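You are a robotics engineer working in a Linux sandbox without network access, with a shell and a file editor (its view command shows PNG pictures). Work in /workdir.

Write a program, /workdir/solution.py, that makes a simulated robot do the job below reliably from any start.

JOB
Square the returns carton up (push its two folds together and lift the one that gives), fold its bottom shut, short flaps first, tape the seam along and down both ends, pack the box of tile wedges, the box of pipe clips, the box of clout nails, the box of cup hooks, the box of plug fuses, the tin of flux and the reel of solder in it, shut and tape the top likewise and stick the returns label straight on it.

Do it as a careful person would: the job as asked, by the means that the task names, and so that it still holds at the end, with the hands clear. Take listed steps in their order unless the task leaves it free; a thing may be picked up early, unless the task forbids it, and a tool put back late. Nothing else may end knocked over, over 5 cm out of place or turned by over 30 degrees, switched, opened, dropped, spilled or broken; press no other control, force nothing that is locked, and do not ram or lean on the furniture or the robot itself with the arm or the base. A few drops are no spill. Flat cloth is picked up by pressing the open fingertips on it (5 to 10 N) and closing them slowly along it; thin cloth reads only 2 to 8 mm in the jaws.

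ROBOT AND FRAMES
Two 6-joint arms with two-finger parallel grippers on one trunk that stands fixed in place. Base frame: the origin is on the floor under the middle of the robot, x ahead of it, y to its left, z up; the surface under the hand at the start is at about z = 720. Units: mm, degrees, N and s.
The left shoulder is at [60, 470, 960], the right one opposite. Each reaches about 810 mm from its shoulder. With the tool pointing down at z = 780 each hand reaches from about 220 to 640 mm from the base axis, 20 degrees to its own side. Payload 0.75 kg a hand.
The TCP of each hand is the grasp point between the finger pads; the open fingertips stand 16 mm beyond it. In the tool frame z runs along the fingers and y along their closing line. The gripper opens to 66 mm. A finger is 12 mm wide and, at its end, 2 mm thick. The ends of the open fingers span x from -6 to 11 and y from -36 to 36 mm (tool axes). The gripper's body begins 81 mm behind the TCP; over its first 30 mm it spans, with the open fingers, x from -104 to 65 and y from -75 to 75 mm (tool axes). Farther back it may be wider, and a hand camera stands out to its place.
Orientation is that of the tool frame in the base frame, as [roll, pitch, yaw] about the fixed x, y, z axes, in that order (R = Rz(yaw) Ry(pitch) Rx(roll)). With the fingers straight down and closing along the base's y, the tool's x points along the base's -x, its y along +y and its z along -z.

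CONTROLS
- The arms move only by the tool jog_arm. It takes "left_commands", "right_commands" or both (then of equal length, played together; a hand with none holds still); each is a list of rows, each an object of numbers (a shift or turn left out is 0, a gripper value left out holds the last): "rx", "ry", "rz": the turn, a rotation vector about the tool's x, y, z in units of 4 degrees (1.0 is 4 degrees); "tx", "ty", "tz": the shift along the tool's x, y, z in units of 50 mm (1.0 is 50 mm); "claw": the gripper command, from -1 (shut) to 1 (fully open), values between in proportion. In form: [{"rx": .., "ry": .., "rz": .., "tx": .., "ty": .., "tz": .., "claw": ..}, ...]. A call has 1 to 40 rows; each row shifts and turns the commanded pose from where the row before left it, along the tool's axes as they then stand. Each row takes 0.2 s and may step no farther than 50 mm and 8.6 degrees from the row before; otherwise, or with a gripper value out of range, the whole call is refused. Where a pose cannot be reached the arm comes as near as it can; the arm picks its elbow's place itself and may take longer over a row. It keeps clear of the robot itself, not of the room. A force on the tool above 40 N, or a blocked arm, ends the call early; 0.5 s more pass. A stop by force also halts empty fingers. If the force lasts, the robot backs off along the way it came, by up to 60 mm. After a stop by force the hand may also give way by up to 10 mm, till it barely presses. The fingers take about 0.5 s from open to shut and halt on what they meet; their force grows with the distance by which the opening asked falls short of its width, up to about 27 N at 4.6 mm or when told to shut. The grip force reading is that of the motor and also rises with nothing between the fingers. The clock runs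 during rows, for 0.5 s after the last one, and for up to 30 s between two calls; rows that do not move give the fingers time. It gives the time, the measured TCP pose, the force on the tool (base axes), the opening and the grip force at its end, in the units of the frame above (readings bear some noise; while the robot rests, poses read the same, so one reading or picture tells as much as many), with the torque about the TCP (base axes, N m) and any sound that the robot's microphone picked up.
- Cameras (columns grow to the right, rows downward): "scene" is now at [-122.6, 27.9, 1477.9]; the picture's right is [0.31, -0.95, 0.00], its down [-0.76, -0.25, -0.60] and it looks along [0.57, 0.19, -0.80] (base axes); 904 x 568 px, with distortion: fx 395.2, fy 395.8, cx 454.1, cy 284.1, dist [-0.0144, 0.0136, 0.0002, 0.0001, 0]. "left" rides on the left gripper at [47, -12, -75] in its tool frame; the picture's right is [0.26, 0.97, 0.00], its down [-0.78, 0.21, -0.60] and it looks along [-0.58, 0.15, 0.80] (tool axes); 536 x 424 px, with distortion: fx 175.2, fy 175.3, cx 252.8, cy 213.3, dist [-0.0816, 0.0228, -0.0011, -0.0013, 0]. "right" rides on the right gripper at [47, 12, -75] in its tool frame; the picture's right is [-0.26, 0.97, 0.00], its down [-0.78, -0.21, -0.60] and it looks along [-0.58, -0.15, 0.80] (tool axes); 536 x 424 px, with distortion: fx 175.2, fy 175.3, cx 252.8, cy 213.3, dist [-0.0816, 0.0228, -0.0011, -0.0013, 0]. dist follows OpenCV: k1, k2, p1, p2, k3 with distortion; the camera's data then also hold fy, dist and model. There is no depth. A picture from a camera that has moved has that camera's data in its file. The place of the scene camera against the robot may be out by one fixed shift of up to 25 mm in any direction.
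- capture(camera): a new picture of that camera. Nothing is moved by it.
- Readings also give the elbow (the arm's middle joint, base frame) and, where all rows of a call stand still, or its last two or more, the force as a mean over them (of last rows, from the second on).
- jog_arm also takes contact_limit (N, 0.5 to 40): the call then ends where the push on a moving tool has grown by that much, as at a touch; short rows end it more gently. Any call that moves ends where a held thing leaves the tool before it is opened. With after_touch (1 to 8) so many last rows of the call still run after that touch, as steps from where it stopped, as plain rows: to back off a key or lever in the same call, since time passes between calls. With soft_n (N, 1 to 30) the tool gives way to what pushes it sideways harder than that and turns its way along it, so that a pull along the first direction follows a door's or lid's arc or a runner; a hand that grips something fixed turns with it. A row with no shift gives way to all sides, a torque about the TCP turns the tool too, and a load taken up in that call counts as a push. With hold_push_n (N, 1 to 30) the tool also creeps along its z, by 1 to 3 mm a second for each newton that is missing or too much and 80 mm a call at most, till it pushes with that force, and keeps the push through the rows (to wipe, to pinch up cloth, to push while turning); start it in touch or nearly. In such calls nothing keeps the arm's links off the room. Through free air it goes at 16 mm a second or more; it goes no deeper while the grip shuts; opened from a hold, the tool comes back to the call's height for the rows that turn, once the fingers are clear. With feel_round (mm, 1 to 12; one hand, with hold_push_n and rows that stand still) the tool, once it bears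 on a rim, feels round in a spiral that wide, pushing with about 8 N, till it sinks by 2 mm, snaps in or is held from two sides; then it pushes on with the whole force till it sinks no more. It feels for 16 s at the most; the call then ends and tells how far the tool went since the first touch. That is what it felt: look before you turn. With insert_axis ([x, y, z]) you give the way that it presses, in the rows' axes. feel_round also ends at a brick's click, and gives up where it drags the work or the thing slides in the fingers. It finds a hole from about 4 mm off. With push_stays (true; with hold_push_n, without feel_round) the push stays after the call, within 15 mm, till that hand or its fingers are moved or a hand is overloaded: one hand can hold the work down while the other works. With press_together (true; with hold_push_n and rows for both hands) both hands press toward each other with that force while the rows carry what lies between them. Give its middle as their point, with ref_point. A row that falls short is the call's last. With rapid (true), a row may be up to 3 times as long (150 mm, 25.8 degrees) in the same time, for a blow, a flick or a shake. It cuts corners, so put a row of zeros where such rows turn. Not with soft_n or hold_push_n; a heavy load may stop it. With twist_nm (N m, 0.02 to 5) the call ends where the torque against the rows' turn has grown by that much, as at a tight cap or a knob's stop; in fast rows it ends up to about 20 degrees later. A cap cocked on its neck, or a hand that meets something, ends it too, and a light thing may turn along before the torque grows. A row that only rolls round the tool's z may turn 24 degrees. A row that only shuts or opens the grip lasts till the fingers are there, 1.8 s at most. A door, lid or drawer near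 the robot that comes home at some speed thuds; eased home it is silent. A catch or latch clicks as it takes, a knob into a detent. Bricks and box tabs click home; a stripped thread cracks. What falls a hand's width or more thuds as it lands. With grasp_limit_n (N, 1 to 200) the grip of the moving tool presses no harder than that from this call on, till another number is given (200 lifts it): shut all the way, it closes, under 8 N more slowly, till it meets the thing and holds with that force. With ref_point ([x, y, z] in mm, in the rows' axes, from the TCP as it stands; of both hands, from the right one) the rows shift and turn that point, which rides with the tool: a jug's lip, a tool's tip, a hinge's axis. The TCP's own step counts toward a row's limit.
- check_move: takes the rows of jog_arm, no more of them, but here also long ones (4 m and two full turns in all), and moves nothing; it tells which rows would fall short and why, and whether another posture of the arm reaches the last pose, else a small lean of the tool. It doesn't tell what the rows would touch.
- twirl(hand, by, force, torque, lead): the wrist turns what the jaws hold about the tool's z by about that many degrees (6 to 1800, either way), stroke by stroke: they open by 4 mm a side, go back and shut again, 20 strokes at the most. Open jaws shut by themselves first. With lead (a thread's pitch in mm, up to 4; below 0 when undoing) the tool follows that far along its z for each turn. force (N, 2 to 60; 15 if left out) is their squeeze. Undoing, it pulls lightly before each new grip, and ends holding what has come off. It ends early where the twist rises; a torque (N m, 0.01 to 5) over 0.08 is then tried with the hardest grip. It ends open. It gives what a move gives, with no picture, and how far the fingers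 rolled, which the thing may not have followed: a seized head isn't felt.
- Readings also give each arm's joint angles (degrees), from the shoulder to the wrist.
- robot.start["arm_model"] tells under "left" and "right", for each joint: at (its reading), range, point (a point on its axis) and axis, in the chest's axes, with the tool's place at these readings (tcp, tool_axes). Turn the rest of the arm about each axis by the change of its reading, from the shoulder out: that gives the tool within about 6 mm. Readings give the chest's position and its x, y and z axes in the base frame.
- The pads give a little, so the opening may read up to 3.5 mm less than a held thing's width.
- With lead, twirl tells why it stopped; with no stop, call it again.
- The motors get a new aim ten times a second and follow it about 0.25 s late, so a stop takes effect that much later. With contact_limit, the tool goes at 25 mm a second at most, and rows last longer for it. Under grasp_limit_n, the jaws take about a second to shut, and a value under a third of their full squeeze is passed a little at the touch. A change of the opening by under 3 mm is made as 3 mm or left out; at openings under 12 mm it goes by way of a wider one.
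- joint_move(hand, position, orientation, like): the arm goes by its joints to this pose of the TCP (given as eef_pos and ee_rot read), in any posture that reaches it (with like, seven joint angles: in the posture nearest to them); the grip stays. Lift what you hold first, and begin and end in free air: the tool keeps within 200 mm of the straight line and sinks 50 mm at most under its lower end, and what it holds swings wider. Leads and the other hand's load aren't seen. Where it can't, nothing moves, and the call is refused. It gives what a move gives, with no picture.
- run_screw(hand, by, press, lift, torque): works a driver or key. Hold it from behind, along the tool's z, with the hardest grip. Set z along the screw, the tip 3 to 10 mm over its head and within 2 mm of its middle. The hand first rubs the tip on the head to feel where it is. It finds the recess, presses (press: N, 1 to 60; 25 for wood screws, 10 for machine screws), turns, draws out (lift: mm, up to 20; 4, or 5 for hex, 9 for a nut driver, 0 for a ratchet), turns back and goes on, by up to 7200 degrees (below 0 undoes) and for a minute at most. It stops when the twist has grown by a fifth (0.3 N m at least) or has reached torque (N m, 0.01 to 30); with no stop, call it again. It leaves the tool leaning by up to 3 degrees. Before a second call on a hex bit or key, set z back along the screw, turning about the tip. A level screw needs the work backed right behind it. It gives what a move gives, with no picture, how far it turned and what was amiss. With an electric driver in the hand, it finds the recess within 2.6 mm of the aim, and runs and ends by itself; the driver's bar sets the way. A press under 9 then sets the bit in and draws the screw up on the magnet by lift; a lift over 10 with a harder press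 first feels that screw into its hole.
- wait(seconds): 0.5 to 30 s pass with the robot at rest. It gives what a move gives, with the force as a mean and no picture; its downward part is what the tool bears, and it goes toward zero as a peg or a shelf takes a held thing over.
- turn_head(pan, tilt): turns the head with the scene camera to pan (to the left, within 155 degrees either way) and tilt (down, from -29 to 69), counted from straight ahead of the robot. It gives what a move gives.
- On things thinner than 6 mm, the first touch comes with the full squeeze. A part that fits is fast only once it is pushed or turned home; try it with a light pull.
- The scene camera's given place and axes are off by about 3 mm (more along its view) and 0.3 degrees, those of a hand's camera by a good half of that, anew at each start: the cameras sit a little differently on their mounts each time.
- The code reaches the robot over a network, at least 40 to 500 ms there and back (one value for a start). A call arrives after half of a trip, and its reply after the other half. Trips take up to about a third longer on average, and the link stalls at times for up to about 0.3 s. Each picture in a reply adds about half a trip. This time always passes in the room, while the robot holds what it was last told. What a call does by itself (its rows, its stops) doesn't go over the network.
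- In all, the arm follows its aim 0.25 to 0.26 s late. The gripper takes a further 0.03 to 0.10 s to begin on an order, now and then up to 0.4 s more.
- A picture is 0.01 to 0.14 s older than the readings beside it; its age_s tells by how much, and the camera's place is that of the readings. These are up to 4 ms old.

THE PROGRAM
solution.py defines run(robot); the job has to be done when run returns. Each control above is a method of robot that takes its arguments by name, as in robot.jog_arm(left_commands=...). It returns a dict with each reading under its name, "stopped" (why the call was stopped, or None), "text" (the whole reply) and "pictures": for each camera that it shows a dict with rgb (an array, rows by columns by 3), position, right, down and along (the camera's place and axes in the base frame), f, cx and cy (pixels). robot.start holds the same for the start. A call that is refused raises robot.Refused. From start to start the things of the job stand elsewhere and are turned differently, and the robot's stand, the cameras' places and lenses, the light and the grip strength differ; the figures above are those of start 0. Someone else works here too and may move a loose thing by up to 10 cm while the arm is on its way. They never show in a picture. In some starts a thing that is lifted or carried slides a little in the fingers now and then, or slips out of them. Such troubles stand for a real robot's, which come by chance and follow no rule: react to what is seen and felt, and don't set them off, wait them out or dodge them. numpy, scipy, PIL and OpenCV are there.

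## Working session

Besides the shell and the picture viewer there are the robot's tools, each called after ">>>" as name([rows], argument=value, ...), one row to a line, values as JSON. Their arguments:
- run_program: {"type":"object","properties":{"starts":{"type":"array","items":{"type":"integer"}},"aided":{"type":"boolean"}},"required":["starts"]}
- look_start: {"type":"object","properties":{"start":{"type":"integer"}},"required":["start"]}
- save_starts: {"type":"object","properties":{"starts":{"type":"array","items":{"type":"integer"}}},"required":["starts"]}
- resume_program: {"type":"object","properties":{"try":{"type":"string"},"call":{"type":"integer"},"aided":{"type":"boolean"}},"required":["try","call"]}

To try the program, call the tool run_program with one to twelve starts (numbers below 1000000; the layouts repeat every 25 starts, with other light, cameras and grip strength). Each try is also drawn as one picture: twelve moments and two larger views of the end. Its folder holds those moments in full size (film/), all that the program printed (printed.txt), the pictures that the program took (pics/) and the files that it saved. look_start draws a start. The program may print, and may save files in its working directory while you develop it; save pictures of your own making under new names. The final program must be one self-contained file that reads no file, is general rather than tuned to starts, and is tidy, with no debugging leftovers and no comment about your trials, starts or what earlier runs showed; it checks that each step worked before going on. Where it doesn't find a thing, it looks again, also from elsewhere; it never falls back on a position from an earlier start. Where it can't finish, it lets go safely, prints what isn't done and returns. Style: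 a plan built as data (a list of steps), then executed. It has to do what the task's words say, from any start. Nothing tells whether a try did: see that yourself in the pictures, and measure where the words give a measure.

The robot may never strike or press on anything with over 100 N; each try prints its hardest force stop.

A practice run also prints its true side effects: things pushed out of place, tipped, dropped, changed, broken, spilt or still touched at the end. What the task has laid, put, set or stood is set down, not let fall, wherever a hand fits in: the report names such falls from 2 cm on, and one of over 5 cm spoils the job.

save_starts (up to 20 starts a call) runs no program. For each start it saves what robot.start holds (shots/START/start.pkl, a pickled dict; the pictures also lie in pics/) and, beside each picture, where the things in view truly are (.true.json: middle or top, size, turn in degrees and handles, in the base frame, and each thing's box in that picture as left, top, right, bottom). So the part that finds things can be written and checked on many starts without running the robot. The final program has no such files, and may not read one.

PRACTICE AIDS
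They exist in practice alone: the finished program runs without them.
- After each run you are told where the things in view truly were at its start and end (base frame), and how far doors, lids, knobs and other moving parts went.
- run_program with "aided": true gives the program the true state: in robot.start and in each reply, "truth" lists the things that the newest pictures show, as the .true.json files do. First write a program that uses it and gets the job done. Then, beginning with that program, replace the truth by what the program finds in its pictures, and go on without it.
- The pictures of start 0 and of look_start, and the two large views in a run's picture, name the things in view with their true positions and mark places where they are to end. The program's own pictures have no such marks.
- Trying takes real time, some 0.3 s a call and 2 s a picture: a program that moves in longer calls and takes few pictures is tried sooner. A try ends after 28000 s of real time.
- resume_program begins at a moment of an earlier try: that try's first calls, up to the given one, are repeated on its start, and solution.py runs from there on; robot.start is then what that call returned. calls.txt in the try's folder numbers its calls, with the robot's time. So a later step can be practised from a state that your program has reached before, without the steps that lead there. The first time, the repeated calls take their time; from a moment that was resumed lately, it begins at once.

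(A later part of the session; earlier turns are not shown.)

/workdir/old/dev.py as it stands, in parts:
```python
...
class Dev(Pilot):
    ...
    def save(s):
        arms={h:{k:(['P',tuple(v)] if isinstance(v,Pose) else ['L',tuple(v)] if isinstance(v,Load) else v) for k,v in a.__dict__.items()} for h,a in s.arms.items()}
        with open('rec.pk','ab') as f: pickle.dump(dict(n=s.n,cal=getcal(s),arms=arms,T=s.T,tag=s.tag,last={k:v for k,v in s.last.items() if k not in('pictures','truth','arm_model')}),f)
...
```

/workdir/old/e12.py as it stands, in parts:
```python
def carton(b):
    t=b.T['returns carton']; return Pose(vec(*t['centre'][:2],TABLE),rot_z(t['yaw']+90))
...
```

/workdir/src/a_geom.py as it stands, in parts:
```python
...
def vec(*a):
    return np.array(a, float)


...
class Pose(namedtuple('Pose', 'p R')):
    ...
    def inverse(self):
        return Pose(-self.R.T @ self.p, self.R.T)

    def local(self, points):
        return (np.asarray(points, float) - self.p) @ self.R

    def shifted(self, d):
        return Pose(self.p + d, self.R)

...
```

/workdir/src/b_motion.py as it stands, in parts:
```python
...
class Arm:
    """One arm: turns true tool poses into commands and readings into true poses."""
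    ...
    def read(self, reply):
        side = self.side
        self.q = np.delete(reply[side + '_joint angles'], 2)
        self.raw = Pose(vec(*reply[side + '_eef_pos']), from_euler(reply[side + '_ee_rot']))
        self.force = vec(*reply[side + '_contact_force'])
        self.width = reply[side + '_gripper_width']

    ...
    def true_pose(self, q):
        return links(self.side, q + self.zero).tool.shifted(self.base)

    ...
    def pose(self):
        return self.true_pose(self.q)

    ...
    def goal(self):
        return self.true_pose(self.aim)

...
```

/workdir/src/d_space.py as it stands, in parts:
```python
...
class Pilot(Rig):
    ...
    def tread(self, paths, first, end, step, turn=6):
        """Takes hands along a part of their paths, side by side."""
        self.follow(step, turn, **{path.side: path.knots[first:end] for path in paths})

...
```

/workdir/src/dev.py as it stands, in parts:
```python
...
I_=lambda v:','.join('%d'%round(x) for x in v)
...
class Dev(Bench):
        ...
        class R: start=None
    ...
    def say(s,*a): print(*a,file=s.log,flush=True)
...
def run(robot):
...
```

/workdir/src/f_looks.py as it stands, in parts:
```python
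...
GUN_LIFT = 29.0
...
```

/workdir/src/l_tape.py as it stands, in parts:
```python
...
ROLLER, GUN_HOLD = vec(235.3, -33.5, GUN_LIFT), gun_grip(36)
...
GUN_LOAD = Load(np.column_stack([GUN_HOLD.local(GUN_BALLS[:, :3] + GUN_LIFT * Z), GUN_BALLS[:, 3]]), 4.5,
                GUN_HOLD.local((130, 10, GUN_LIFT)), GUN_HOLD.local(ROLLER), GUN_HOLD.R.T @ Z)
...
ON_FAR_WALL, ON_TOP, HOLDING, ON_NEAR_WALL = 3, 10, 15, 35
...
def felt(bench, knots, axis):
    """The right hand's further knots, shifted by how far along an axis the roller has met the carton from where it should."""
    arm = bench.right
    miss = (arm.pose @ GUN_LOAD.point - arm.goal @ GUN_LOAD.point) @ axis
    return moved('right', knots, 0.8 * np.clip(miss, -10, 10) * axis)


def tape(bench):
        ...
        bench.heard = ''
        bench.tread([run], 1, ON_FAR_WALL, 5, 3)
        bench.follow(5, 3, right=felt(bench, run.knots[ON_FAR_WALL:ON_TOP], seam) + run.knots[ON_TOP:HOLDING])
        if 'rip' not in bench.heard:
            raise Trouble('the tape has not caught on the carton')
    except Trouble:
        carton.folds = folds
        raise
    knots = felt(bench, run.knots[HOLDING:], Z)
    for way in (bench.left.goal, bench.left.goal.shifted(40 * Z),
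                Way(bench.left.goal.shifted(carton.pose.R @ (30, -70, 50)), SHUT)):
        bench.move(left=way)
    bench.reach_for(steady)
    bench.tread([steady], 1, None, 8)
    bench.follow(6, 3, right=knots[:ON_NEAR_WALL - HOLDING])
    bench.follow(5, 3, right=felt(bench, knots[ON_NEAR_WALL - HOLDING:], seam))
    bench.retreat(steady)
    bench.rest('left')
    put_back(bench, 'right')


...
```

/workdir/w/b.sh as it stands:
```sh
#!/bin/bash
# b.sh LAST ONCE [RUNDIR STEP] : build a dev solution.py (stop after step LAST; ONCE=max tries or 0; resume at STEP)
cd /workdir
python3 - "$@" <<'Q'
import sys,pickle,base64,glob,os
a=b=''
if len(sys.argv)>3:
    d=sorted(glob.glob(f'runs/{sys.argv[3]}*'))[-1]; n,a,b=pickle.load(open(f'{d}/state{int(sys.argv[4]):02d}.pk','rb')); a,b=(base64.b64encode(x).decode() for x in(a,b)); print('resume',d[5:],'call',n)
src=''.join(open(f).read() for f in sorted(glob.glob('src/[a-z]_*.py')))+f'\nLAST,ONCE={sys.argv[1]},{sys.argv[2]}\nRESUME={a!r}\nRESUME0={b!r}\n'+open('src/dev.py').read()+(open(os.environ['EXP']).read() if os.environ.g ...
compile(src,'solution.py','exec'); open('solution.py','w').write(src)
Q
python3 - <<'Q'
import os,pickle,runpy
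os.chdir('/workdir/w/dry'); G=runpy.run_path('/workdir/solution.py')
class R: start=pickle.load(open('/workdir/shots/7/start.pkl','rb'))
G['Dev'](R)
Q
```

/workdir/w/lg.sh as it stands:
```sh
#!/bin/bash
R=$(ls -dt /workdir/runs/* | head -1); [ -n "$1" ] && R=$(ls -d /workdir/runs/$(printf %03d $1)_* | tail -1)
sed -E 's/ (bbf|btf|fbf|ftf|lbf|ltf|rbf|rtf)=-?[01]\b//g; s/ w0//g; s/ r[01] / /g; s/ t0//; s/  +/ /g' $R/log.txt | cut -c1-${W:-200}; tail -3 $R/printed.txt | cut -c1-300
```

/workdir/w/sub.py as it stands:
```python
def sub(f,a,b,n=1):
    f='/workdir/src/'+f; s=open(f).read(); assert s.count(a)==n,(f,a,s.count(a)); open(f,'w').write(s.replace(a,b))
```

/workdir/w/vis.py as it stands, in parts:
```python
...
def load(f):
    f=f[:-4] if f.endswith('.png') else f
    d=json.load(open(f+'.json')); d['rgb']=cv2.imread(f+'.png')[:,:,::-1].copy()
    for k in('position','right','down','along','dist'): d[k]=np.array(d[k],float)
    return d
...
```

```bash
cd /workdir; w/lg.sh | grep -v '^ \[' | head -50; cat w/z.py
```

```text
== 6 tape the bottom n=143 t=453 cpu=1
 carton 390,-78,163 -> 391,-78,164 q0.86
145 travel L 283,-47,997 e -4,1,0 F -1,5,1
146 grip L 283,-48,997 e -3,-1,0 F -1,3,0 w66
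147 tape L 284,-48,918 e -2,0,-2 F 0,-1,16 w66
148 travel R 379,-541,806 e 1,2,-4 F 1,1,1
149 grip R 378,-541,806 e 0,2,-4 F 0,0,2 w50
 hand sees tape gun q0.52 327,-548,5 -> 332,-549,7 err 0,-1,2
151 take_gun R 385,-544,742 e 2,-1,2 F -6,2,16 w50
152 grip R 387,-545,741 e 4,-2,1 F -3,1,10 w22
153 take_gun R 383,-543,808 e 1,-1,-2 F 3,0,-7 w22
154 travel R 435,-562,840 e 1,0,-2 F 0,-2,-6 w22
 q -17,8,138,-49,-5,53 u [ 0.96 -0.28 0. ] w [-0.02 -0.07 1. ] w21.8 33.0
157 travel R 475,-551,875 e 3,1,-1 F 1,-1,-6 w22
 q -10,6,129,-33,8,66 u [ 0.79 -0.61 -0.03] w [-0.13 -0.22 0.97] w21.8 32.7
160 travel R 498,-510,909 e 2,0,-1 F 2,-2,-7 w22
 q -3,5,121,-17,21,79 u [ 0.56 -0.8 -0.2 ] w [-0.25 -0.4 0.88] w21.8 32.5
163 travel R 507,-438,947 e 2,3,0 F 2,0,-7 w22
 q 4,4,112,-2,34,91 u [ 0.33 -0.81 -0.48] w [-0.35 -0.58 0.74] w21.8 32.8
166 travel R 529,-379,949 e 3,1,0 F -5,0,-4 w22
 q 6,13,98,15,49,100 u [ 0.06 -0.66 -0.75] w [-0.34 -0.72 0.61] w21.8 33.4
169 travel R 538,-302,965 e 1,4,0 F -4,0,-4 w22
 q 8,21,84,31,64,108 u [-0.18 -0.41 -0.9 ] w [-0.3 -0.84 0.44] w21.8 32.8
172 travel R 563,-178,1014 e -1,2,2 F -5,-2,-5 w22
 q 18,25,75,46,54,105 u [ 0.01 -0.16 -0.99] w [-0.3 -0.94 0.15] w21.8 33.1
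175 travel R 565,-117,1043 e 1,3,4 F -6,-2,-4 w22
 q 23,27,71,53,50,103 u [ 0.08 -0.02 -1. ] w [-0.28 -0.96 0. ] w21.8 32.9
 in run
 if not carry_out(b,step): print('FAILED at',i); give_up(b); return
 ~~~~~~~~~^^^^^^^^
 File "solution.py", line 2434, in carry_out
 step.act(bench)
 ~~~~~~~~^^^^^^^
 File "solution.py", line 2234, in tape
 bench.reach_for(run)
 ~~~~~~~~~~~~~~~^^^^^
 File "solution.py", line 1268, in reach_for
 self.approach(path, self.obstacles())
 ~~~~~~~~~~~~~^^^^^^^^^^^^^^^^^^^^^^^^
 File "solution.py", line 868, in approach
 self.travel(side, q, blocks)
 ~~~~~~~~~~~^^^^^^^^^^^^^^^^^
 File "solution.py", line 861, in travel
 self.follow(step, turn, **{side: [Knot(q) for q in route(side, arm.aim, goal, room)]})
 ~~~~~~~~~~~^^^^^^^^^^^^^^^^^^^^^^^^^^^^^^^^^^^^^^^^^^^^^^^^^^^^^^^^^^^^^^^^^^^^^^^^^^^
 File "solution.py", line 400, in follow
 self.play(rows)
 ~~~~~~~~~^^^^^^
 File "solution.py", line 2557, in play
 raise KeyError
# z.py RUN cols px width point|gun pats... : upright zoomed views -> w/m.jpg
exec(open('/workdir/w/lib.py').read())
def zoom(v,P,width,px,g=0.7):
    d=unit(P-v.pose.p); r=unit(np.cross(d,Z)); dn=np.cross(d,r); a=np.linspace(-width/2,width/2,px)[:,None]
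    im=sample(v.rgb,v.project(grid(P,a*r,a*dn)),cv2.INTER_CUBIC)[:,:,::-1]; im=(255*(im/255.)**g).astype(np.uint8).copy()
    cv2.putText(im,f'{v.n}{v.camera[0]}',(3,14),0,0.5,(0,255,255),1); return im
if __name__=='__main__':
    run,cols,px,width,pt=int(sys.argv[1]),int(sys.argv[2]),int(sys.argv[3]),float(sys.argv[4]),sys.argv[5]; rig=fakerig(); ims=[]
    for pat in sys.argv[6:]:
        for v in getviews(rig,run,'%03d_*'%int(pat) if pat.isdigit() else pat):
            if pt.startswith('gun'):
                P=rig.right.true_pose(v.joints['right'])@tips_at((60,0,-22),rot_y(-32)@DOWN).inverse()@(225,-24,0)
            elif pt in SIDES: P=rig.arms[pt].true_pose(v.joints[pt])@(0,0,16)
            else: P=vec(*map(float,pt.split(',')))
            ims.append(zoom(v,P,width,px))
    tile(ims,cols)
```

```bash
cd /workdir; python3 - <<'E'
exec(open('/workdir/w/lib.py').read())
import glob,pickle
from PIL import Image
fs=sorted(glob.glob('runs/067_start7/c1[5-7]*_right.pkl'))[1:]
W=Image.new('RGB',(4*320,2*253))
for k,f in enumerate(fs):
    d=pickle.load(open(f,'rb')); W.paste(Image.fromarray(d['pic']['rgb']).resize((320,253)).point(lambda v:255*(v/255)**.7),(k%4*320,k//4*253))
W.save('w/m.jpg')
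for f in sorted(glob.glob('runs/067_start7/c1[5-7]*_scene.pkl')):
    d=pickle.load(open(f,'rb')); t=[t for t in d['truth'] if 'gun' in t['name']]
    a=Arm('right'); a.zero,a.base=d['cal'][3],d['cal'][4]; q=np.delete(d['read']['right_joint angles'],2); P=a.true_pose(q); G=P@GUN_HOLD.inverse()
    if t: print(f[-14:],np.round(G.local(vec(*t[0]['handles'][0]))),np.round(G.local(vec(*t[0]['centre']))),t[0].get('tilt'))
print(GUN_LIFT)
E
```

```text
c155_scene.pkl [ 1.  1. 27.] [94. 18. 28.] 5
c158_scene.pkl [ 0.  2. 27.] [94. 19. 28.] 15
c161_scene.pkl [-1.  3. 26.] [93. 20. 28.] 28
c164_scene.pkl [-1.  2. 26.] [93. 19. 28.] 42
c167_scene.pkl [-2.  2. 26.] [91. 21. 28.] 53
c170_scene.pkl [-2.  3. 26.] [91. 19. 27.] 64
c173_scene.pkl [-3.  3. 27.] [91. 21. 27.] 82
c176_scene.pkl [-1.  2. 25.] [92. 20. 27.] 90
29.0
```

View /workdir/w/m.jpg

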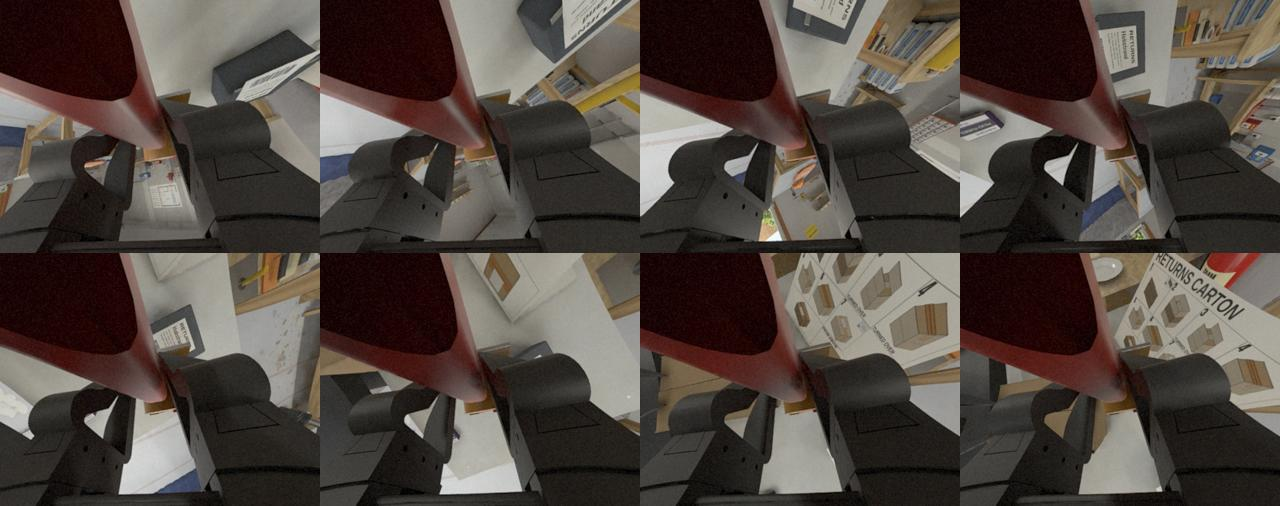

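```bash
cd /workdir; export OMP_NUM_THREADS=1 OPENBLAS_NUM_THREADS=1; w/b.sh 20 1 066 6
```

```text
resume 066_start7 call 143
```

>>> resume_program(try="066_start7", call=143)

```text
start 7: the program ran to its end; ended at 579 s after 40 calls; force stops 0; side effects: none; picture: runs/068_start7/film.png
truly, at the start (base frame, mm): returns carton middle [390.0, -75.0, 722.0], turned -90.0 degrees; box of tile wedges middle [391.0, 173.0, 738.0], turned -16.0 degrees; returns carton inside top [345.0, -75.0, 808.0], turned -90.0 degrees; box of pipe clips middle [247.0, 144.0, 737.0], turned -10.0 degrees; box of clout nails middle [556.0, 247.0, 736.0], turned 45.0 degrees; box of cup hooks middle [244.0, 295.0, 734.0], turned -54.0 degrees; box of plug fuses middle [572.0, -89.0, 731.0], turned -177.0 degrees; tin of flux middle [621.0, 72.0, 737.0], turned -66.0 degrees; reel of solder middle [452.0, 312.0, 734.0], turned -78.0 degrees; returns label middle [615.0, -395.0, 795.0], turned -90.0 degrees; returns carton front bottom flap middle [296.0, -75.0, 722.0], turned to 0.0 degrees (shut 90.0, open 0.0); returns carton left bottom flap middle [300.0, -40.0, 729.0], turned to 0.0 degrees (shut 90.0, open 0.0); returns carton left wall middle [390.0, -40.0, 729.0], turned to 2.0 degrees (shut 90.0, open 0.0); returns carton back bottom flap middle [296.0, -245.0, 732.0], turned to 0.0 degrees (shut 90.0, open 0.0); returns carton back wall middle [390.0, -245.0, 732.0], turned to 178.0 degrees (shut 90.0, open 0.0); returns carton left top flap middle [480.0, -40.0, 729.0], turned to 0.0 degrees (shut 90.0, open 0.0)
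truly, at the end (base frame, mm): returns carton middle [419.0, 5.0, 856.0], turned 164.0 degrees; box of tile wedges middle [393.0, 181.0, 738.0], turned -16.0 degrees; returns carton inside top [395.0, -78.0, 901.0], turned 164.0 degrees; box of pipe clips middle [363.0, 275.0, 737.0], turned -34.0 degrees; box of clout nails middle [556.0, 247.0, 736.0], turned 45.0 degrees; box of cup hooks middle [244.0, 295.0, 734.0], turned -54.0 degrees; box of plug fuses middle [305.0, -460.0, 731.0], turned -178.0 degrees; tin of flux middle [621.0, 72.0, 737.0], turned -66.0 degrees; reel of solder middle [452.0, 312.0, 734.0], turned -78.0 degrees; returns label middle [615.0, -395.0, 795.0], turned -90.0 degrees; red tape gun middle [417.0, -518.0, 749.0], turned 5.0 degrees; returns carton back wall middle [367.0, -160.0, 856.0], turned to 91.3 degrees (shut 90.0, open 0.0); returns carton back bottom flap middle [379.0, -119.0, 907.0], turned to 90.1 degrees (shut 90.0, open 0.0); returns carton back top flap middle [367.0, -160.0, 763.0], turned to -0.1 degrees (shut 90.0, open 0.0); returns carton right bottom flap middle [317.0, -56.0, 903.0], turned to 90.0 degrees (shut 90.0, open 0.0)
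truly, parts that move: returns carton front bottom flap turns from 90 (shut) to 0 (open) degrees: 0 at the start, 0 to 90.3 on the way, 90.3 at the end; returns carton left bottom flap turns from 90 (shut) to 0 (open) degrees: 0 at the start, 0 to 91.9 on the way, 91.7 at the end; returns carton left wall turns from 90 (shut) to 0 (open) degrees: 2 at the start, 2 to 2 on the way, 2 at the end; returns carton back bottom flap turns from 90 (shut) to 0 (open) degrees: 0 at the start, 0 to 90.3 on the way, 90.1 at the end; returns carton back wall turns from 90 (shut) to 0 (open) degrees: 178 at the start, 91.3 to 178 on the way, 91.3 at the end; returns carton left top flap turns from 90 (shut) to 0 (open) degrees: 0 at the start, 0 to 0 on the way, -0 at the end; returns carton back top flap turns from 90 (shut) to 0 (open) degrees: 0.1 at the start, -0.1 to 0.1 on the way, -0.1 at the end; returns carton right bottom flap turns from 90 (shut) to 0 (open) degrees: 88.9 at the start, 88.9 to 90.7 on the way, 90 at the end
tape the bottom: the tape does not cover the seam
FAILED at 6
```

```bash
cd /workdir; w/lg.sh | grep -v 'travel\|feel_t\|back_out' | head -120
```

```text
== 6 tape the bottom n=143 t=453 cpu=1
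 [144s]
 carton 390,-78,163 -> 391,-78,164 q0.85
146 grip L 284,-47,998 e -2,0,1 F 0,4,0 w66
147 tape L 284,-48,918 e -2,0,-2 F 0,-1,16 w66
149 grip R 378,-541,806 e 0,3,-5 F 0,0,2 w50
 [150r]
 hand sees tape gun q0.54 327,-548,5 -> 337,-547,6 err 5,1,1
151 take_gun R 391,-543,742 e 3,-1,1 F -5,2,15 w50
152 grip R 393,-544,742 e 4,-2,1 F -4,1,12 w22
153 take_gun R 389,-542,807 e 0,1,-3 F 2,-2,-7 w22
156 tape R 555,-116,1034 e -1,1,-4 F 11,1,-4 w22 heard:rip
159 tape R 336,-54,1062 e -1,-1,1 r4 F 0,0,-2 w22 heard:rip, rip, rip heard:rip
159 tape R 336,-54,1062 e -1,-1,1 r4 F 0,0,-2 w22
160 tape L 283,-48,918 e -3,-1,-2 F 0,2,2 w66
161 tape L 283,-47,958 e -4,0,-2 F 0,0,-2 w66
162 tape L 274,27,969 e -3,-2,-1 F 0,-5,-2
164 tape L 431,-9,926 e -2,-1,3 F 3,-2,20
166 tape R 131,11,1019 e 7,1,13 r2 F -4,2,-2 w22 heard:snap heard:rip
168 tape R 163,-1,1132 e 0,0,14 r2 F 1,2,-7 w22 heard:rip, snap
169 tape L 432,-7,959 e 0,0,-1 F 0,0,-2
172 put_back R 378,-537,742 e 1,6,2 r2 F -2,2,2 w22
173 put_back R 380,-539,743 e 3,5,3 r2 F -1,1,0 w22
174 grip R 380,-539,743 e 3,4,3 r2 F -3,0,6 w50
175 put_back R 368,-541,820 e -1,3,3 r2 F 1,-3,-4 w50
 [179s]
 carton 391,-78,164 -> 390,-78,164 87,96 q0.91
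 cover 0.24
!! tape the bottom: the tape does not cover the seam
!! FAILED at 6
tape the bottom: the tape does not cover the seam
FAILED at 6
```

```bash
cd /workdir; python3 w/z.py 68 1 700 420 390,-78,900 179; w/lg.sh | sed -n '14,30p'; tail -32 runs/068_start7/calls.txt | head -22 | tr '\n' ';'
```

```text
(700, 700, 3)
155 travel R 564,-119,1044 e 0,0,4 F -6,-1,-5 w22
156 tape R 555,-116,1034 e -1,1,-4 F 11,1,-4 w22 heard:rip
159 tape R 336,-54,1062 e -1,-1,1 r4 F 0,0,-2 w22 heard:rip, rip, rip heard:rip
159 tape R 336,-54,1062 e -1,-1,1 r4 F 0,0,-2 w22
160 tape L 283,-48,918 e -3,-1,-2 F 0,2,2 w66
161 tape L 283,-47,958 e -4,0,-2 F 0,0,-2 w66
162 tape L 274,27,969 e -3,-2,-1 F 0,-5,-2
163 travel L 432,-7,961 e 0,1,1 F -6,4,0
164 tape L 431,-9,926 e -2,-1,3 F 3,-2,20
166 tape R 131,11,1019 e 7,1,13 r2 F -4,2,-2 w22 heard:snap heard:rip
168 tape R 163,-1,1132 e 0,0,14 r2 F 1,2,-7 w22 heard:rip, snap
169 tape L 432,-7,959 e 0,0,-1 F 0,0,-2
170 travel L 307,474,1056 e -1,0,1 F 3,0,1
171 travel R 379,-539,824 e 1,5,4 r2 F 1,0,-2 w22
172 put_back R 378,-537,742 e 1,6,2 r2 F -2,2,2 w22
173 put_back R 380,-539,743 e 3,5,3 r2 F -1,1,0 w22
174 grip R 380,-539,743 e 3,4,3 r2 F -3,0,6 w50
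152 476.2 s jog_arm;153 478.6 s jog_arm;154 487.5 s jog_arm;155 489.4 s jog_arm;156 491.0 s jog_arm;157 499.8 s jog_arm;158 503.4 s jog_arm;159 507.2 s jog_arm;160 508.5 s jog_arm;161 509.7 s jog_arm;162 511.2 s jog_arm;163 518.4 s jog_arm;164 520.7 s jog_arm;165 529.5 s jog_arm;166 532.0 s jog_arm;167 540.8 s jog_arm;168 544.6 s jog_arm;169 546.7 s jog_arm;170 551.1 s jog_arm;171 560.0 s jog_arm;172 563.8 s jog_arm;173 564.7 s jog_arm;
```

View /workdir/w/m.jpg

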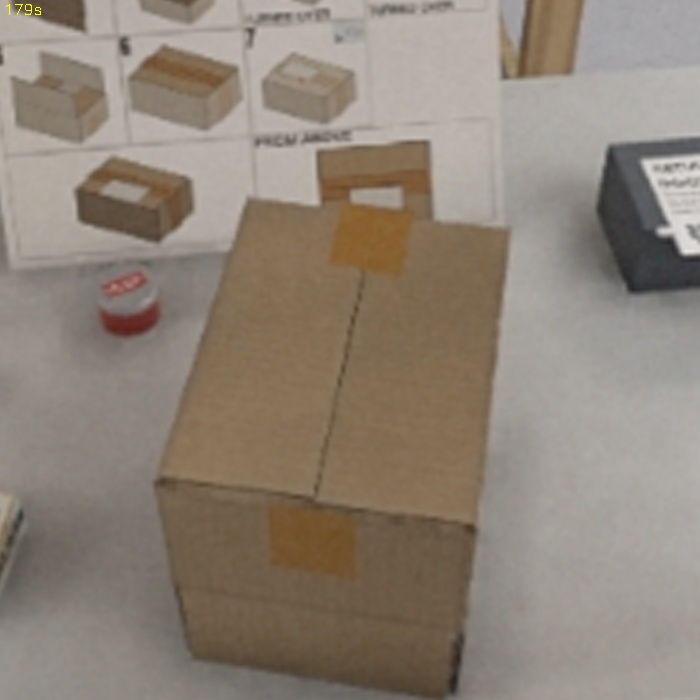

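```bash
cd /workdir; grep -n "def tape_path" -A26 old/x1.py | cut -c1-260; grep -n "def tape" -A30 old/e3[0-2].py | cut -c1-260 | head -70
```

```text
41:def tape_path(C):
42-    T=C.top; D=(-8,-4,0,4,8); up=range(80,96,5); dn=(22,26,30,34,38); st=[]
43-    st+=[roller_at(C,-136-g,T-62,up,(F,0),like=88) for g,F in((25,0),(8,0),(0,6))]
44-    st+=[roller_at(C,-136,T-h,up,(6,0),like=85) for h in(45,30,15,5)]
45-    st+=[roller_at(C,-124-12*cos_sin(a)[0],T+12*cos_sin(a)[1],range(70,91,5),(3*cos_sin(a)[0],-3*cos_sin(a)[1]),like=80) for a in(0,30,60,90)]
46-    st+=[roller_at(C,x,T+12,range(22,86,4),(0,-7),D) for x in range(-114,115,12)]
47-    st+=[roller_at(C,x,T+z,dn,F,like=28) for x,z,F in((130,12,(2,-5)),(148,10,(3,-1)),(150,-5,(2,-2)),(140,-15,(0,-2)),(138,-20,(-5,-2)),(138,-45,(-5,-2)),(138,-65,(-5,-2)))]
48-    st+=[roller_at(C,126+max(12,24.5*cos_sin(e)[1]-11*cos_sin(e)[0])+g,T-65,(e,),(-5*(g==0),0)) for e,g in((42,0),(50,0),(58,0),(58,30))]
49-    return [s for s,t in st],[t for s,t in st]
50-AWAY=vec(-90,-30,100,0,60,0)
51-def goods(b,but=''):
52-    return [Block(Pose(vec(*t['centre']),rot_z(t['yaw'])),vec(*t['size'])/2) for n,t in b.T.items() if (' of ' in n) and n!=but and 'goal' not in n]
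53-def flip_stations(C,D,side,way,F=12,zc=105,obst=()):
54-    s=1 if (C.pose.R[1,1]>0)==(side=='left') else -1
55-    tags=family(range(-40,41,10),(0,180)); Rl=np.array([rot_x(s*p)@frame(-s*Y,y=X)@rot_z(roll) for p,roll in tags])
56-    A=C.pose.shifted(zc*Z); E=Pose(D.p+(C.top-zc)*Z,D.R); H=215
57-    def st(B,gap,f):
58-        hull=block(B,(-124,-89,-zc),(124,89,C.top-zc))
59-        return Station(B@tips_at((0,s*(89+gap),0),Rl),OPEN,-s*f*B.R[:,1],list(obst)+FURNITURE[:1],[hull],np.abs(tags[:,0])/60)
60-    out=[st(A,35,0),st(A,10,0),st(A,0,F),st(A.shifted(40*Z),0,F),st(A.shifted(80*Z),0,F)]
61-    for a in range(0,181,15):
62-        B=A.toward(E,a/180); out.append(st(Pose(vec(B.p[0],B.p[1],TABLE+H),B.R@rot_y(way*a)),0,F))
63-    E=Pose(E.p,E.R@rot_y(180))
64-    return out+[st(E.shifted(h*Z),0,F) for h in(90,50,15,-2)]+[st(E,10,0),st(E,35,0)],tags
65-def fold(b,C,flaps,A,r,F,leans,sides,hold=30):
66-    P=b.plan_both(*[pushes(C,f,A,r,F,leans,sides,(0,90,180,270))[0] for f in flaps],turn=15); b.say([(round(p.cost,1),round(p.room)) for p in P.values()])
67-    for s in SIDES: b.approach(P[s],[C.hull()]+goods(b))
old/e30.py:41:def tape_path(C):
old/e30.py-42-    T=C.top; D=(-8,-4,0,4,8); up=range(80,96,5); dn=(22,26,30,34,38); st=[]
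old/e30.py-43-    st+=[roller_at(C,-136-g,T-62,up,(F,0),like=88) for g,F in((25,0),(8,0),(0,6))]
old/e30.py-44-    st+=[roller_at(C,-136,T-h,up,(6,0),like=85) for h in(45,30,15,5)]
old/e30.py-45-    st+=[roller_at(C,-124-12*cos_sin(a)[0],T+12*cos_sin(a)[1],range(70,91,5),(3*cos_sin(a)[0],-3*cos_sin(a)[1]),like=80) for a in(0,30,60,90)]
old/e30.py-46-    st+=[roller_at(C,x,T+12,range(22,86,4),(0,-7),D) for x in range(-114,115,12)]
old/e30.py-47-    st+=[roller_at(C,x,T+z,dn,F,like=28) for x,z,F in((130,12,(2,-5)),(148,10,(3,-1)),(150,-5,(2,-2)),(140,-15,(0,-2)),(138,-20,(-5,-2)),(138,-45,(-5,-2)),(138,-65,(-5,-2)))]
old/e30.py-48-    st+=[roller_at(C,126+max(12,24.5*cos_sin(e)[1]-11*cos_sin(e)[0])+g,T-65,(e,),(-5*(g==0),0)) for e,g in((42,0),(50,0),(58,0),(58,30))]
old/e30.py-49-    return [s for s,t in st],[t for s,t in st]
old/e30.py-50-AWAY=vec(-90,-30,100,0,60,0)
old/e30.py-51-def goods(b,but=''):
old/e30.py-52-    return [Block(Pose(vec(*t['centre']),rot_z(t['yaw'])),vec(*t['size'])/2) for n,t in b.T.items() if (' of ' in n) and n!=but and 'goal' not in n]
old/e30.py-53-def flip_stations(C,D,side,way,F=12,zc=105,obst=()):
old/e30.py-54-    s=1 if (C.pose.R[1,1]>0)==(side=='left') else -1
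old/e30.py-55-    tags=family(range(-40,41,10),(0,180)); Rl=np.array([rot_x(s*p)@frame(-s*Y,y=X)@rot_z(roll) for p,roll in tags])
old/e30.py-56-    A=C.pose.shifted(zc*Z); E=Pose(D.p+(C.top-zc)*Z,D.R); H=215
old/e30.py-57-    def st(B,gap,f):
old/e30.py-58-        hull=block(B,(-124,-89,-zc),(124,89,C.top-zc))
old/e30.py-59-        return Station(B@tips_at((0,s*(89+gap),0),Rl),OPEN,-s*f*B.R[:,1],list(obst)+FURNITURE[:1],[hull],np.abs(tags[:,0])/60)
old/e30.py-60-    out=[st(A,35,0),st(A,10,0),st(A,0,F),st(A.shifted(40*Z),0,F),st(A.shifted(80*Z),0,F)]
old/e30.py-61-    for a in range(0,181,15):
old/e30.py-62-        B=A.toward(E,a/180); out.append(st(Pose(vec(B.p[0],B.p[1],TABLE+H),B.R@rot_y(way*a)),0,F))
old/e30.py-63-    E=Pose(E.p,E.R@rot_y(180))
old/e30.py-64-    return out+[st(E.shifted(h*Z),0,F) for h in(90,50,15,-2)]+[st(E,10,0),st(E,35,0)],tags
old/e30.py-65-def fold(b,C,flaps,A,r,F,leans,sides,hold=30):
old/e30.py-66-    P=b.plan_both(*[pushes(C,f,A,r,F,leans,sides,(0,90,180,270))[0] for f in flaps],turn=15); b.say([(round(p.cost,1),round(p.room)) for p in P.values()])
old/e30.py-67-    for s in SIDES: b.approach(P[s],[C.hull()]+goods(b))
old/e30.py-68-    b.follow(6,**{s:P[s].knots[1:] for s in SIDES})
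old/e30.py-69-    for _ in range(hold//30): b.call('wait',seconds=30)
old/e30.py-70-    update(b,C)
old/e30.py-71-    b.follow(12,**{s:free(P[s].knots[::-1]) for s in SIDES}); update(b,C)
--
old/e31.py:41:def tape_path(C):
old/e31.py-42-    T=C.top; D=(-8,-4,0,4,8); up=range(80,96,5); dn=(22,26,30,34,38); st=[]
old/e31.py-43-    st+=[roller_at(C,-136-g,T-62,up,(F,0),like=88) for g,F in((25,0),(8,0),(0,6))]
old/e31.py-44-    st+=[roller_at(C,-136,T-h,up,(6,0),like=85) for h in(45,30,15,5)]
old/e31.py-45-    st+=[roller_at(C,-124-12*cos_sin(a)[0],T+12*cos_sin(a)[1],range(70,91,5),(3*cos_sin(a)[0],-3*cos_sin(a)[1]),like=80) for a in(0,30,60,90)]
old/e31.py-46-    st+=[roller_at(C,x,T+12,range(22,86,4),(0,-7),D) for x in range(-114,115,12)]
old/e31.py-47-    st+=[roller_at(C,x,T+z,dn,F,like=28) for x,z,F in((130,12,(2,-5)),(148,10,(3,-1)),(150,-5,(2,-2)),(140,-15,(0,-2)),(138,-20,(-5,-2)),(138,-45,(-5,-2)),(138,-65,(-5,-2)))]
old/e31.py-48-    st+=[roller_at(C,126+max(12,24.5*cos_sin(e)[1]-11*cos_sin(e)[0])+g,T-65,(e,),(-5*(g==0),0)) for e,g in((42,0),(50,0),(58,0),(58,30))]
old/e31.py-49-    return [s for s,t in st],[t for s,t in st]
old/e31.py-50-AWAY=vec(-90,-30,100,0,60,0)
old/e31.py-51-def goods(b,but=''):
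old/e31.py-52-    return [Block(Pose(vec(*t['centre']),rot_z(t['yaw'])),vec(*t['size'])/2) for n,t in b.T.items() if (' of ' in n) and n!=but and 'goal' not in n]
old/e31.py-53-def flip_stations(C,D,side,way,F=12,zc=105,obst=()):
old/e31.py-54-    s=1 if (C.pose.R[1,1]>0)==(side=='left') else -1
old/e31.py-55-    tags=family(range(-40,41,10),(0,180)); Rl=np.array([rot_x(s*p)@frame(-s*Y,y=X)@rot_z(roll) for p,roll in tags])
old/e31.py-56-    A=C.pose.shifted(zc*Z); E=Pose(D.p+(C.top-zc)*Z,D.R); H=215
old/e31.py-57-    def st(B,gap,f):
old/e31.py-58-        hull=block(B,(-124,-89,-zc),(124,89,C.top-zc))
old/e31.py-59-        return Station(B@tips_at((0,s*(89+gap),0),Rl),OPEN,-s*f*B.R[:,1],list(obst)+FURNITURE[:1],[hull],np.abs(tags[:,0])/60)
old/e31.py-60-    out=[st(A,35,0),st(A,10,0),st(A,0,F),st(A.shifted(40*Z),0,F),st(A.shifted(80*Z),0,F)]
old/e31.py-61-    for a in range(0,181,15):
old/e31.py-62-        B=A.toward(E,a/180); out.append(st(Pose(vec(B.p[0],B.p[1],TABLE+H),B.R@rot_y(way*a)),0,F))
old/e31.py-63-    E=Pose(E.p,E.R@rot_y(180))
old/e31.py-64-    return out+[st(E.shifted(h*Z),0,F) for h in(90,50,15,-2)]+[st(E,10,0),st(E,35,0)],tags
old/e31.py-65-def fold(b,C,flaps,A,r,F,leans,sides,hold=30):
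old/e31.py-66-    P=b.plan_both(*[pushes(C,f,A,r,F,leans,sides,(0,90,180,270))[0] for f in flaps],turn=15); b.say([(round(p.cost,1),round(p.room)) for p in P.values()])
old/e31.py-67-    for s in SIDES: b.approach(P[s],[C.hull()]+goods(b))
old/e31.py-68-    b.follow(6,**{s:P[s].knots[1:] for s in SIDES})
old/e31.py-69-    for _ in range(hold//30): b.call('wait',seconds=30)
old/e31.py-70-    update(b,C)
old/e31.py-71-    b.follow(12,**{s:free(P[s].knots[::-1]) for s in SIDES}); update(b,C)
--
old/e32.py:41:def tape_path(C):
old/e32.py-42-    T=C.top; D=(-8,-4,0,4,8); up=range(80,96,5); dn=(22,26,30,34,38); st=[]
old/e32.py-43-    st+=[roller_at(C,-136-g,T-62,up,(F,0),like=88) for g,F in((25,0),(8,0),(0,6))]
old/e32.py-44-    st+=[roller_at(C,-136,T-h,up,(6,0),like=85) for h in(45,30,15,5)]
old/e32.py-45-    st+=[roller_at(C,-124-12*cos_sin(a)[0],T+12*cos_sin(a)[1],range(70,91,5),(3*cos_sin(a)[0],-3*cos_sin(a)[1]),like=80) for a in(0,30,60,90)]
old/e32.py-46-    st+=[roller_at(C,x,T+12,range(22,86,4),(0,-7),D) for x in range(-114,115,12)]
```

```bash
cd /workdir; export OMP_NUM_THREADS=1 OPENBLAS_NUM_THREADS=1; python3 - <<'E'
exec(open('/workdir/w/sub.py').read())
sub('l_tape.py',"""    knots = felt(bench, run.knots[HOLDING:], Z)
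""","")
sub('l_tape.py',"""    bench.follow(6, 3, right=knots[:ON_NEAR_WALL - HOLDING])
    bench.follow(5, 3, right=felt(bench, knots[ON_NEAR_WALL - HOLDING:], seam))
""","""    bench.tread([run], HOLDING, ON_NEAR_WALL, 6, 3)
    bench.follow(5, 3, right=felt(bench, run.knots[ON_NEAR_WALL:], seam))
""")
E
cat > x/a.py <<'E'

_follow=Dev.follow
def follow(s,step=30,turn=6,**k):
    if s.right.load is GUN_LOAD and list(k)==['right'] and step<=6:
        r=k['right']; a=s.right; C=s.carton.pose.shifted(s.carton.top*Z)
        for i in range(0,len(r),2):
            _follow(s,step,turn,right=r[i:i+2]); G=a.goal@GUN_HOLD.inverse()
            s.say('>> roller',I_(C.local(a.goal@GUN_LOAD.point)),'is',I_(C.local(a.pose@GUN_LOAD.point)),'slope %.0f'%np.degrees(np.arcsin(-G.R[2,0])),'q5 %.0f'%a.q[4],'dq',np.round(a.q-a.aim,1),'F',I_(C.R.T@a.force),'w%.1f'%a.width,s.last.get('heard') or '')
    else: _follow(s,step,turn,**k)
Dev.follow=follow
E
EXP=x/a.py w/b.sh 6 1 066 6
```

```text
resume 066_start7 call 143
```

>>> resume_program(try="066_start7", call=143)

```text
start 7: the program ran to its end; ended at 585 s after 49 calls; force stops 0; side effects: none; picture: runs/069_start7/film.png
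truly, at the start (base frame, mm): returns carton middle [390.0, -75.0, 722.0], turned -90.0 degrees; box of tile wedges middle [391.0, 173.0, 738.0], turned -16.0 degrees; returns carton inside top [345.0, -75.0, 808.0], turned -90.0 degrees; box of pipe clips middle [247.0, 144.0, 737.0], turned -10.0 degrees; box of clout nails middle [556.0, 247.0, 736.0], turned 45.0 degrees; box of cup hooks middle [244.0, 295.0, 734.0], turned -54.0 degrees; box of plug fuses middle [572.0, -89.0, 731.0], turned -177.0 degrees; tin of flux middle [621.0, 72.0, 737.0], turned -66.0 degrees; reel of solder middle [452.0, 312.0, 734.0], turned -78.0 degrees; returns label middle [615.0, -395.0, 795.0], turned -90.0 degrees; returns carton front bottom flap middle [296.0, -75.0, 722.0], turned to 0.0 degrees (shut 90.0, open 0.0); returns carton left bottom flap middle [300.0, -40.0, 729.0], turned to 0.0 degrees (shut 90.0, open 0.0); returns carton left wall middle [390.0, -40.0, 729.0], turned to 2.0 degrees (shut 90.0, open 0.0); returns carton back bottom flap middle [296.0, -245.0, 732.0], turned to 0.0 degrees (shut 90.0, open 0.0); returns carton back wall middle [390.0, -245.0, 732.0], turned to 178.0 degrees (shut 90.0, open 0.0); returns carton left top flap middle [480.0, -40.0, 729.0], turned to 0.0 degrees (shut 90.0, open 0.0)
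truly, at the end (base frame, mm): returns carton middle [419.0, 4.0, 856.0], turned 164.0 degrees; box of tile wedges middle [393.0, 181.0, 738.0], turned -16.0 degrees; returns carton inside top [395.0, -79.0, 901.0], turned 164.0 degrees; box of pipe clips middle [363.0, 275.0, 737.0], turned -34.0 degrees; box of clout nails middle [556.0, 247.0, 736.0], turned 45.0 degrees; box of cup hooks middle [244.0, 295.0, 734.0], turned -54.0 degrees; box of plug fuses middle [305.0, -460.0, 731.0], turned -178.0 degrees; tin of flux middle [621.0, 72.0, 737.0], turned -66.0 degrees; reel of solder middle [452.0, 312.0, 734.0], turned -78.0 degrees; returns label middle [615.0, -395.0, 795.0], turned -90.0 degrees; red tape gun middle [424.0, -524.0, 749.0], turned 5.0 degrees; returns carton back wall middle [367.0, -162.0, 856.0], turned to 91.3 degrees (shut 90.0, open 0.0); returns carton back bottom flap middle [379.0, -120.0, 907.0], turned to 90.1 degrees (shut 90.0, open 0.0); returns carton back top flap middle [367.0, -161.0, 763.0], turned to 0.7 degrees (shut 90.0, open 0.0); returns carton right bottom flap middle [317.0, -57.0, 903.0], turned to 90.7 degrees (shut 90.0, open 0.0); label feeder middle [641.0, -395.0, 757.0], turned -90.0 degrees
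truly, parts that move: returns carton front bottom flap turns from 90 (shut) to 0 (open) degrees: 0 at the start, 0 to 90.3 on the way, 90.3 at the end; returns carton left bottom flap turns from 90 (shut) to 0 (open) degrees: 0 at the start, 0 to 91.9 on the way, 91.7 at the end; returns carton left wall turns from 90 (shut) to 0 (open) degrees: 2 at the start, 2 to 2 on the way, 2 at the end; returns carton back bottom flap turns from 90 (shut) to 0 (open) degrees: 0 at the start, 0 to 90.3 on the way, 90.1 at the end; returns carton back wall turns from 90 (shut) to 0 (open) degrees: 178 at the start, 91.3 to 178 on the way, 91.3 at the end; returns carton left top flap turns from 90 (shut) to 0 (open) degrees: 0 at the start, 0 to 0 on the way, -0 at the end; returns carton back top flap turns from 90 (shut) to 0 (open) degrees: 0.1 at the start, 0.1 to 0.7 on the way, 0.7 at the end; returns carton right bottom flap turns from 90 (shut) to 0 (open) degrees: 88.9 at the start, 88.9 to 90.8 on the way, 90.7 at the end
done
```

```bash
cd /workdir; w/lg.sh | grep '>>\|!!\|TROU\|cover\|hand sees'
```

```text
 hand sees tape gun q0.56 327,-548,5 -> 339,-547,6 err 7,1,1
>> roller -136,0,-56 is -131,-1,-58 slope 90 q5 52 dq [ 0.2 0. 0.4 0.2 -0.2 0.8] F -11,-4,-4 w22.0 rip
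>> roller -132,0,-15 is -124,-5,-17 slope 85 q5 51 dq [ 0.5 0.5 -0.3 0.4 0.2 0.9] F -5,0,-6 w21.8 rip
>> roller -132,0,0 is -126,-3,-2 slope 80 q5 47 dq [ 0.4 0.1 0.2 0.3 -0.2 0.4] F -7,-7,-2 w21.8 
>> roller -126,0,10 is -117,-5,5 slope 80 q5 48 dq [ 0.7 0.6 -0.1 0.2 0.1 0.9] F -5,-5,-3 w21.8 
>> roller -114,0,12 is -116,4,4 slope 70 q5 34 dq [-0.2 0.1 1.2 0.6 -0.6 -1.4] F -4,-4,1 w21.8 rip
>> roller -90,0,12 is -89,1,6 slope 54 q5 11 dq [ 0.1 0.4 0.4 1.2 -0.1 -1.3] F -2,-4,1 w21.8 rip
>> roller -66,0,12 is -68,3,7 slope 38 q5 -19 dq [-0.2 0.3 0.6 -0.9 0.1 0.5] F 1,1,1 w21.8 rip
>> roller -42,0,12 is -46,3,6 slope 38 q5 -23 dq [-0.3 0.6 0.3 -0.4 -0.1 -0.1] F -1,-4,1 w21.8 rip
>> roller -18,0,12 is -19,2,6 slope 38 q5 -27 dq [-0.1 0.4 0.6 -1.3 -0.1 1.4] F -2,-5,0 w21.8 rip
>> roller 6,0,12 is 4,6,7 slope 38 q5 -32 dq [ 0.2 0.2 0.6 0.3 -0.6 -0.5] F -1,-1,0 w21.8 rip
>> roller 30,0,12 is 30,5,7 slope 38 q5 -35 dq [-0.1 -0.2 0.8 0. -0.1 0.8] F -1,3,-1 w21.8 rip
>> roller 54,0,12 is 55,2,7 slope 38 q5 -39 dq [-0. 0.1 0.5 -0.1 0. 0.8] F -1,3,0 w21.8 rip
>> roller 78,0,12 is 77,2,7 slope 38 q5 -42 dq [-0.1 0.2 0.6 -0.5 0. 0.8] F -1,3,1 w21.8 rip
>> roller 102,0,12 is 101,-1,8 slope 38 q5 -46 dq [-0.3 0.6 -0.2 0. 0.1 0.5] F -1,3,1 w21.8 rip
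>> roller 130,0,12 is 146,1,-5 slope 30 q5 -56 dq [0.8 0.3 0.3 0.8 0.4 4.2] F -3,4,-4 w21.8 
>> roller 150,0,-5 is 161,-2,-14 slope 30 q5 -58 dq [ 0.6 0.3 0.1 -0.1 0.5 2.5] F 0,1,-4 w21.8 
>> roller 137,0,-20 is 132,0,-22 slope 30 q5 -57 dq [-0.7 0.2 0.2 -0.5 0.3 0.4] F 7,-1,0 w22.0 rip
>> roller 133,0,-56 is 130,-1,-58 slope 34 q5 -54 dq [-0.2 0.5 0.3 -0.9 -0. 0.5] F 7,0,-1 w22.0 rip
>> roller 133,0,-56 is 131,1,-60 slope 50 q5 -37 dq [-0. 0.5 0.4 -1. 0. 0.7] F 6,-5,-7 w22.0 snap
>> roller 137,0,-56 is 135,-1,-56 slope 61 q5 -25 dq [ 0.1 0. 0.3 -1.6 0.2 0.7] F 5,-1,-5 w22.0 
>> roller 168,0,-56 is 171,-2,-57 slope 58 q5 -33 dq [ 0.1 0.3 -0.3 -0.2 0.2 0.7] F -2,4,-4 w22.0 
>> roller 171,0,40 is 172,-1,38 slope 58 q5 -42 dq [ 0.2 0.5 -0.2 -0.4 -0.1 0.6] F 0,-2,-6 w22.0 
>> roller -303,413,-150 is -306,411,-148 slope -0 q5 -31 dq [ 0.1 0.4 -0.5 0.4 -0.4 -0.8] F 1,0,1 w21.8 
>> roller -303,413,-160 is -310,414,-150 slope -0 q5 -33 dq [ 0.2 -0.4 -0.5 0.5 -0.7 0.2] F 7,1,16 w22.0 
 cover 1.00
!! done
```

```bash
cd /workdir; grep -rh "approached as far" runs/*/log.txt runs/*/printed.txt | cut -c1-420 | sort | uniq | head -8; ls runs/068_start7 | head -30; cat src/a_geom.py | sed -n '118,207p'
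```

```text
   TROUBLE left hand out of reach, approached as far as the arm can
   TROUBLE right hand out of reach, approached as far as the arm can
<run_path>.Trouble: left hand out of reach, approached as far as the arm can
<run_path>.Trouble: right hand out of reach, approached as far as the arm can
c144_scene.pkl
c150_right.pkl
c179_scene.pkl
calls.txt
film
film.png
log.txt
pics
printed.txt
solution.py
state06.pk
        return Pose(self.p + f * (other.p - self.p), self.R @ from_rotvec(f * to_rotvec(self.R.T @ other.R)))

    def angle_to(self, other):
        return norm(to_rotvec(self.R.T @ other.R))


def stack(poses):
    return Pose(np.array([pose.p for pose in poses]), np.array([pose.R for pose in poses]))


def turned(R):
    return Pose(np.zeros(R.shape[:-1]), R)


def slid(x, y, yaw):
    return Pose(vec(x, y, 0), rot_z(yaw))


def on_table(x, y, yaw):
    return Pose(vec(x, y, TABLE), rot_z(yaw))


def yaw_of(pose):
    return heading(pose.R[:, 0])


def family(*ranges):
    """Every way of taking one value from each range, as rows."""
    return np.array(list(itertools.product(*ranges)), float)


WORLD = turned(np.eye(3))
DOWN = frame(-Z, y=Y)
TIP = 16.0


def tips_at(point, R):
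    """The tool pose that puts the middle of the fingertips at a point."""
    return Pose(np.asarray(point, float) - TIP * R[..., 2], R)


# ---------------------------------------------------------------- kinematics

SIDES = ('left', 'right')
SIGN = {'left': 1, 'right': -1}
SHOULDER = {side: vec(60, 470 * SIGN[side], 960) for side in SIDES}
UPPER, UPPER_BEND, FORE, HAND = math.hypot(300, 60), math.degrees(math.atan2(60, 300)), 300.0, 199.7
LIMITS = np.array([[-175, 175], [-104, 70], [2, 178], [-175, 175], [-105, 126], [-175, 175]], float)
Links = namedtuple('Links', 'tool elbow wrist axes')


def links(side, q):
    s = -SIGN[side]
    waist = rot_z(s * q[0])
    elbow = SHOULDER[side] + waist @ rot_y(q[1] + UPPER_BEND)[:, 2] * UPPER
    fore = waist @ rot_y(q[1] + q[2])
    wrist = elbow + fore[:, 2] * FORE
    rolled = fore @ rot_z(s * q[3])
    R = rolled @ rot_y(q[4]) @ rot_z(s * q[5])
    axes = np.array([s * Z, waist[:, 1], waist[:, 1], s * fore[:, 2], rolled[:, 1], s * R[:, 2]])
    return Links(Pose(wrist + R[:, 2] * HAND, R), elbow, wrist, axes)


def jacobian(side, q):
    """Shift (mm) and turn (rad) of the tool per radian of each joint."""
    k = links(side, q)
    origins = np.array([SHOULDER[side], SHOULDER[side], k.elbow, k.wrist, k.wrist, k.wrist])
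    return np.vstack([np.cross(k.axes, k.tool.p - origins).T, k.axes.T])


def postures(side, pose):
    """Joint angles for a pose, or a stack, with the elbow up: one set for each way of bending the wrist; NaN if none."""
    s = -SIGN[side]
    x, y, z = (pose.p - pose.R[..., 2] * HAND - SHOULDER[side]).T
    d = np.sqrt(x * x + y * y + z * z)
    d = np.where((d > 60) & (d < UPPER + FORE - 0.5), d, np.nan)
    yaw, lean = np.arctan2(y, x), np.arctan2(np.hypot(x, y), z)
    shoulder = lean - np.arccos((UPPER ** 2 + d * d - FORE ** 2) / (2 * UPPER * d)) - math.radians(UPPER_BEND)
    pitch = lean + np.arccos((FORE ** 2 + d * d - UPPER ** 2) / (2 * FORE * d))
    cy, sy, cp, sp = np.cos(yaw), np.sin(yaw), np.cos(pitch), np.sin(pitch)
    fore = np.array([[cy * cp, -sy, cy * sp], [sy * cp, cy, sy * sp], [-sp, 0 * sp, cp]]).T
    W = fore @ pose.R
    bend = np.arccos(np.clip(W[..., 2, 2], -1, 1))
    return np.degrees([np.array([s * yaw, shoulder, pitch - shoulder, s * np.arctan2(f * W[..., 1, 2], f * W[..., 0, 2]),
                                 f * bend, s * np.arctan2(f * W[..., 2, 1], -f * W[..., 2, 0])]).T for f in (1, -1)])


def margin(q):
    """Degrees to the nearest joint limit."""
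    return np.nan_to_num(np.minimum(q - LIMITS[:, 0], LIMITS[:, 1] - q).min(-1), nan=-1)
```

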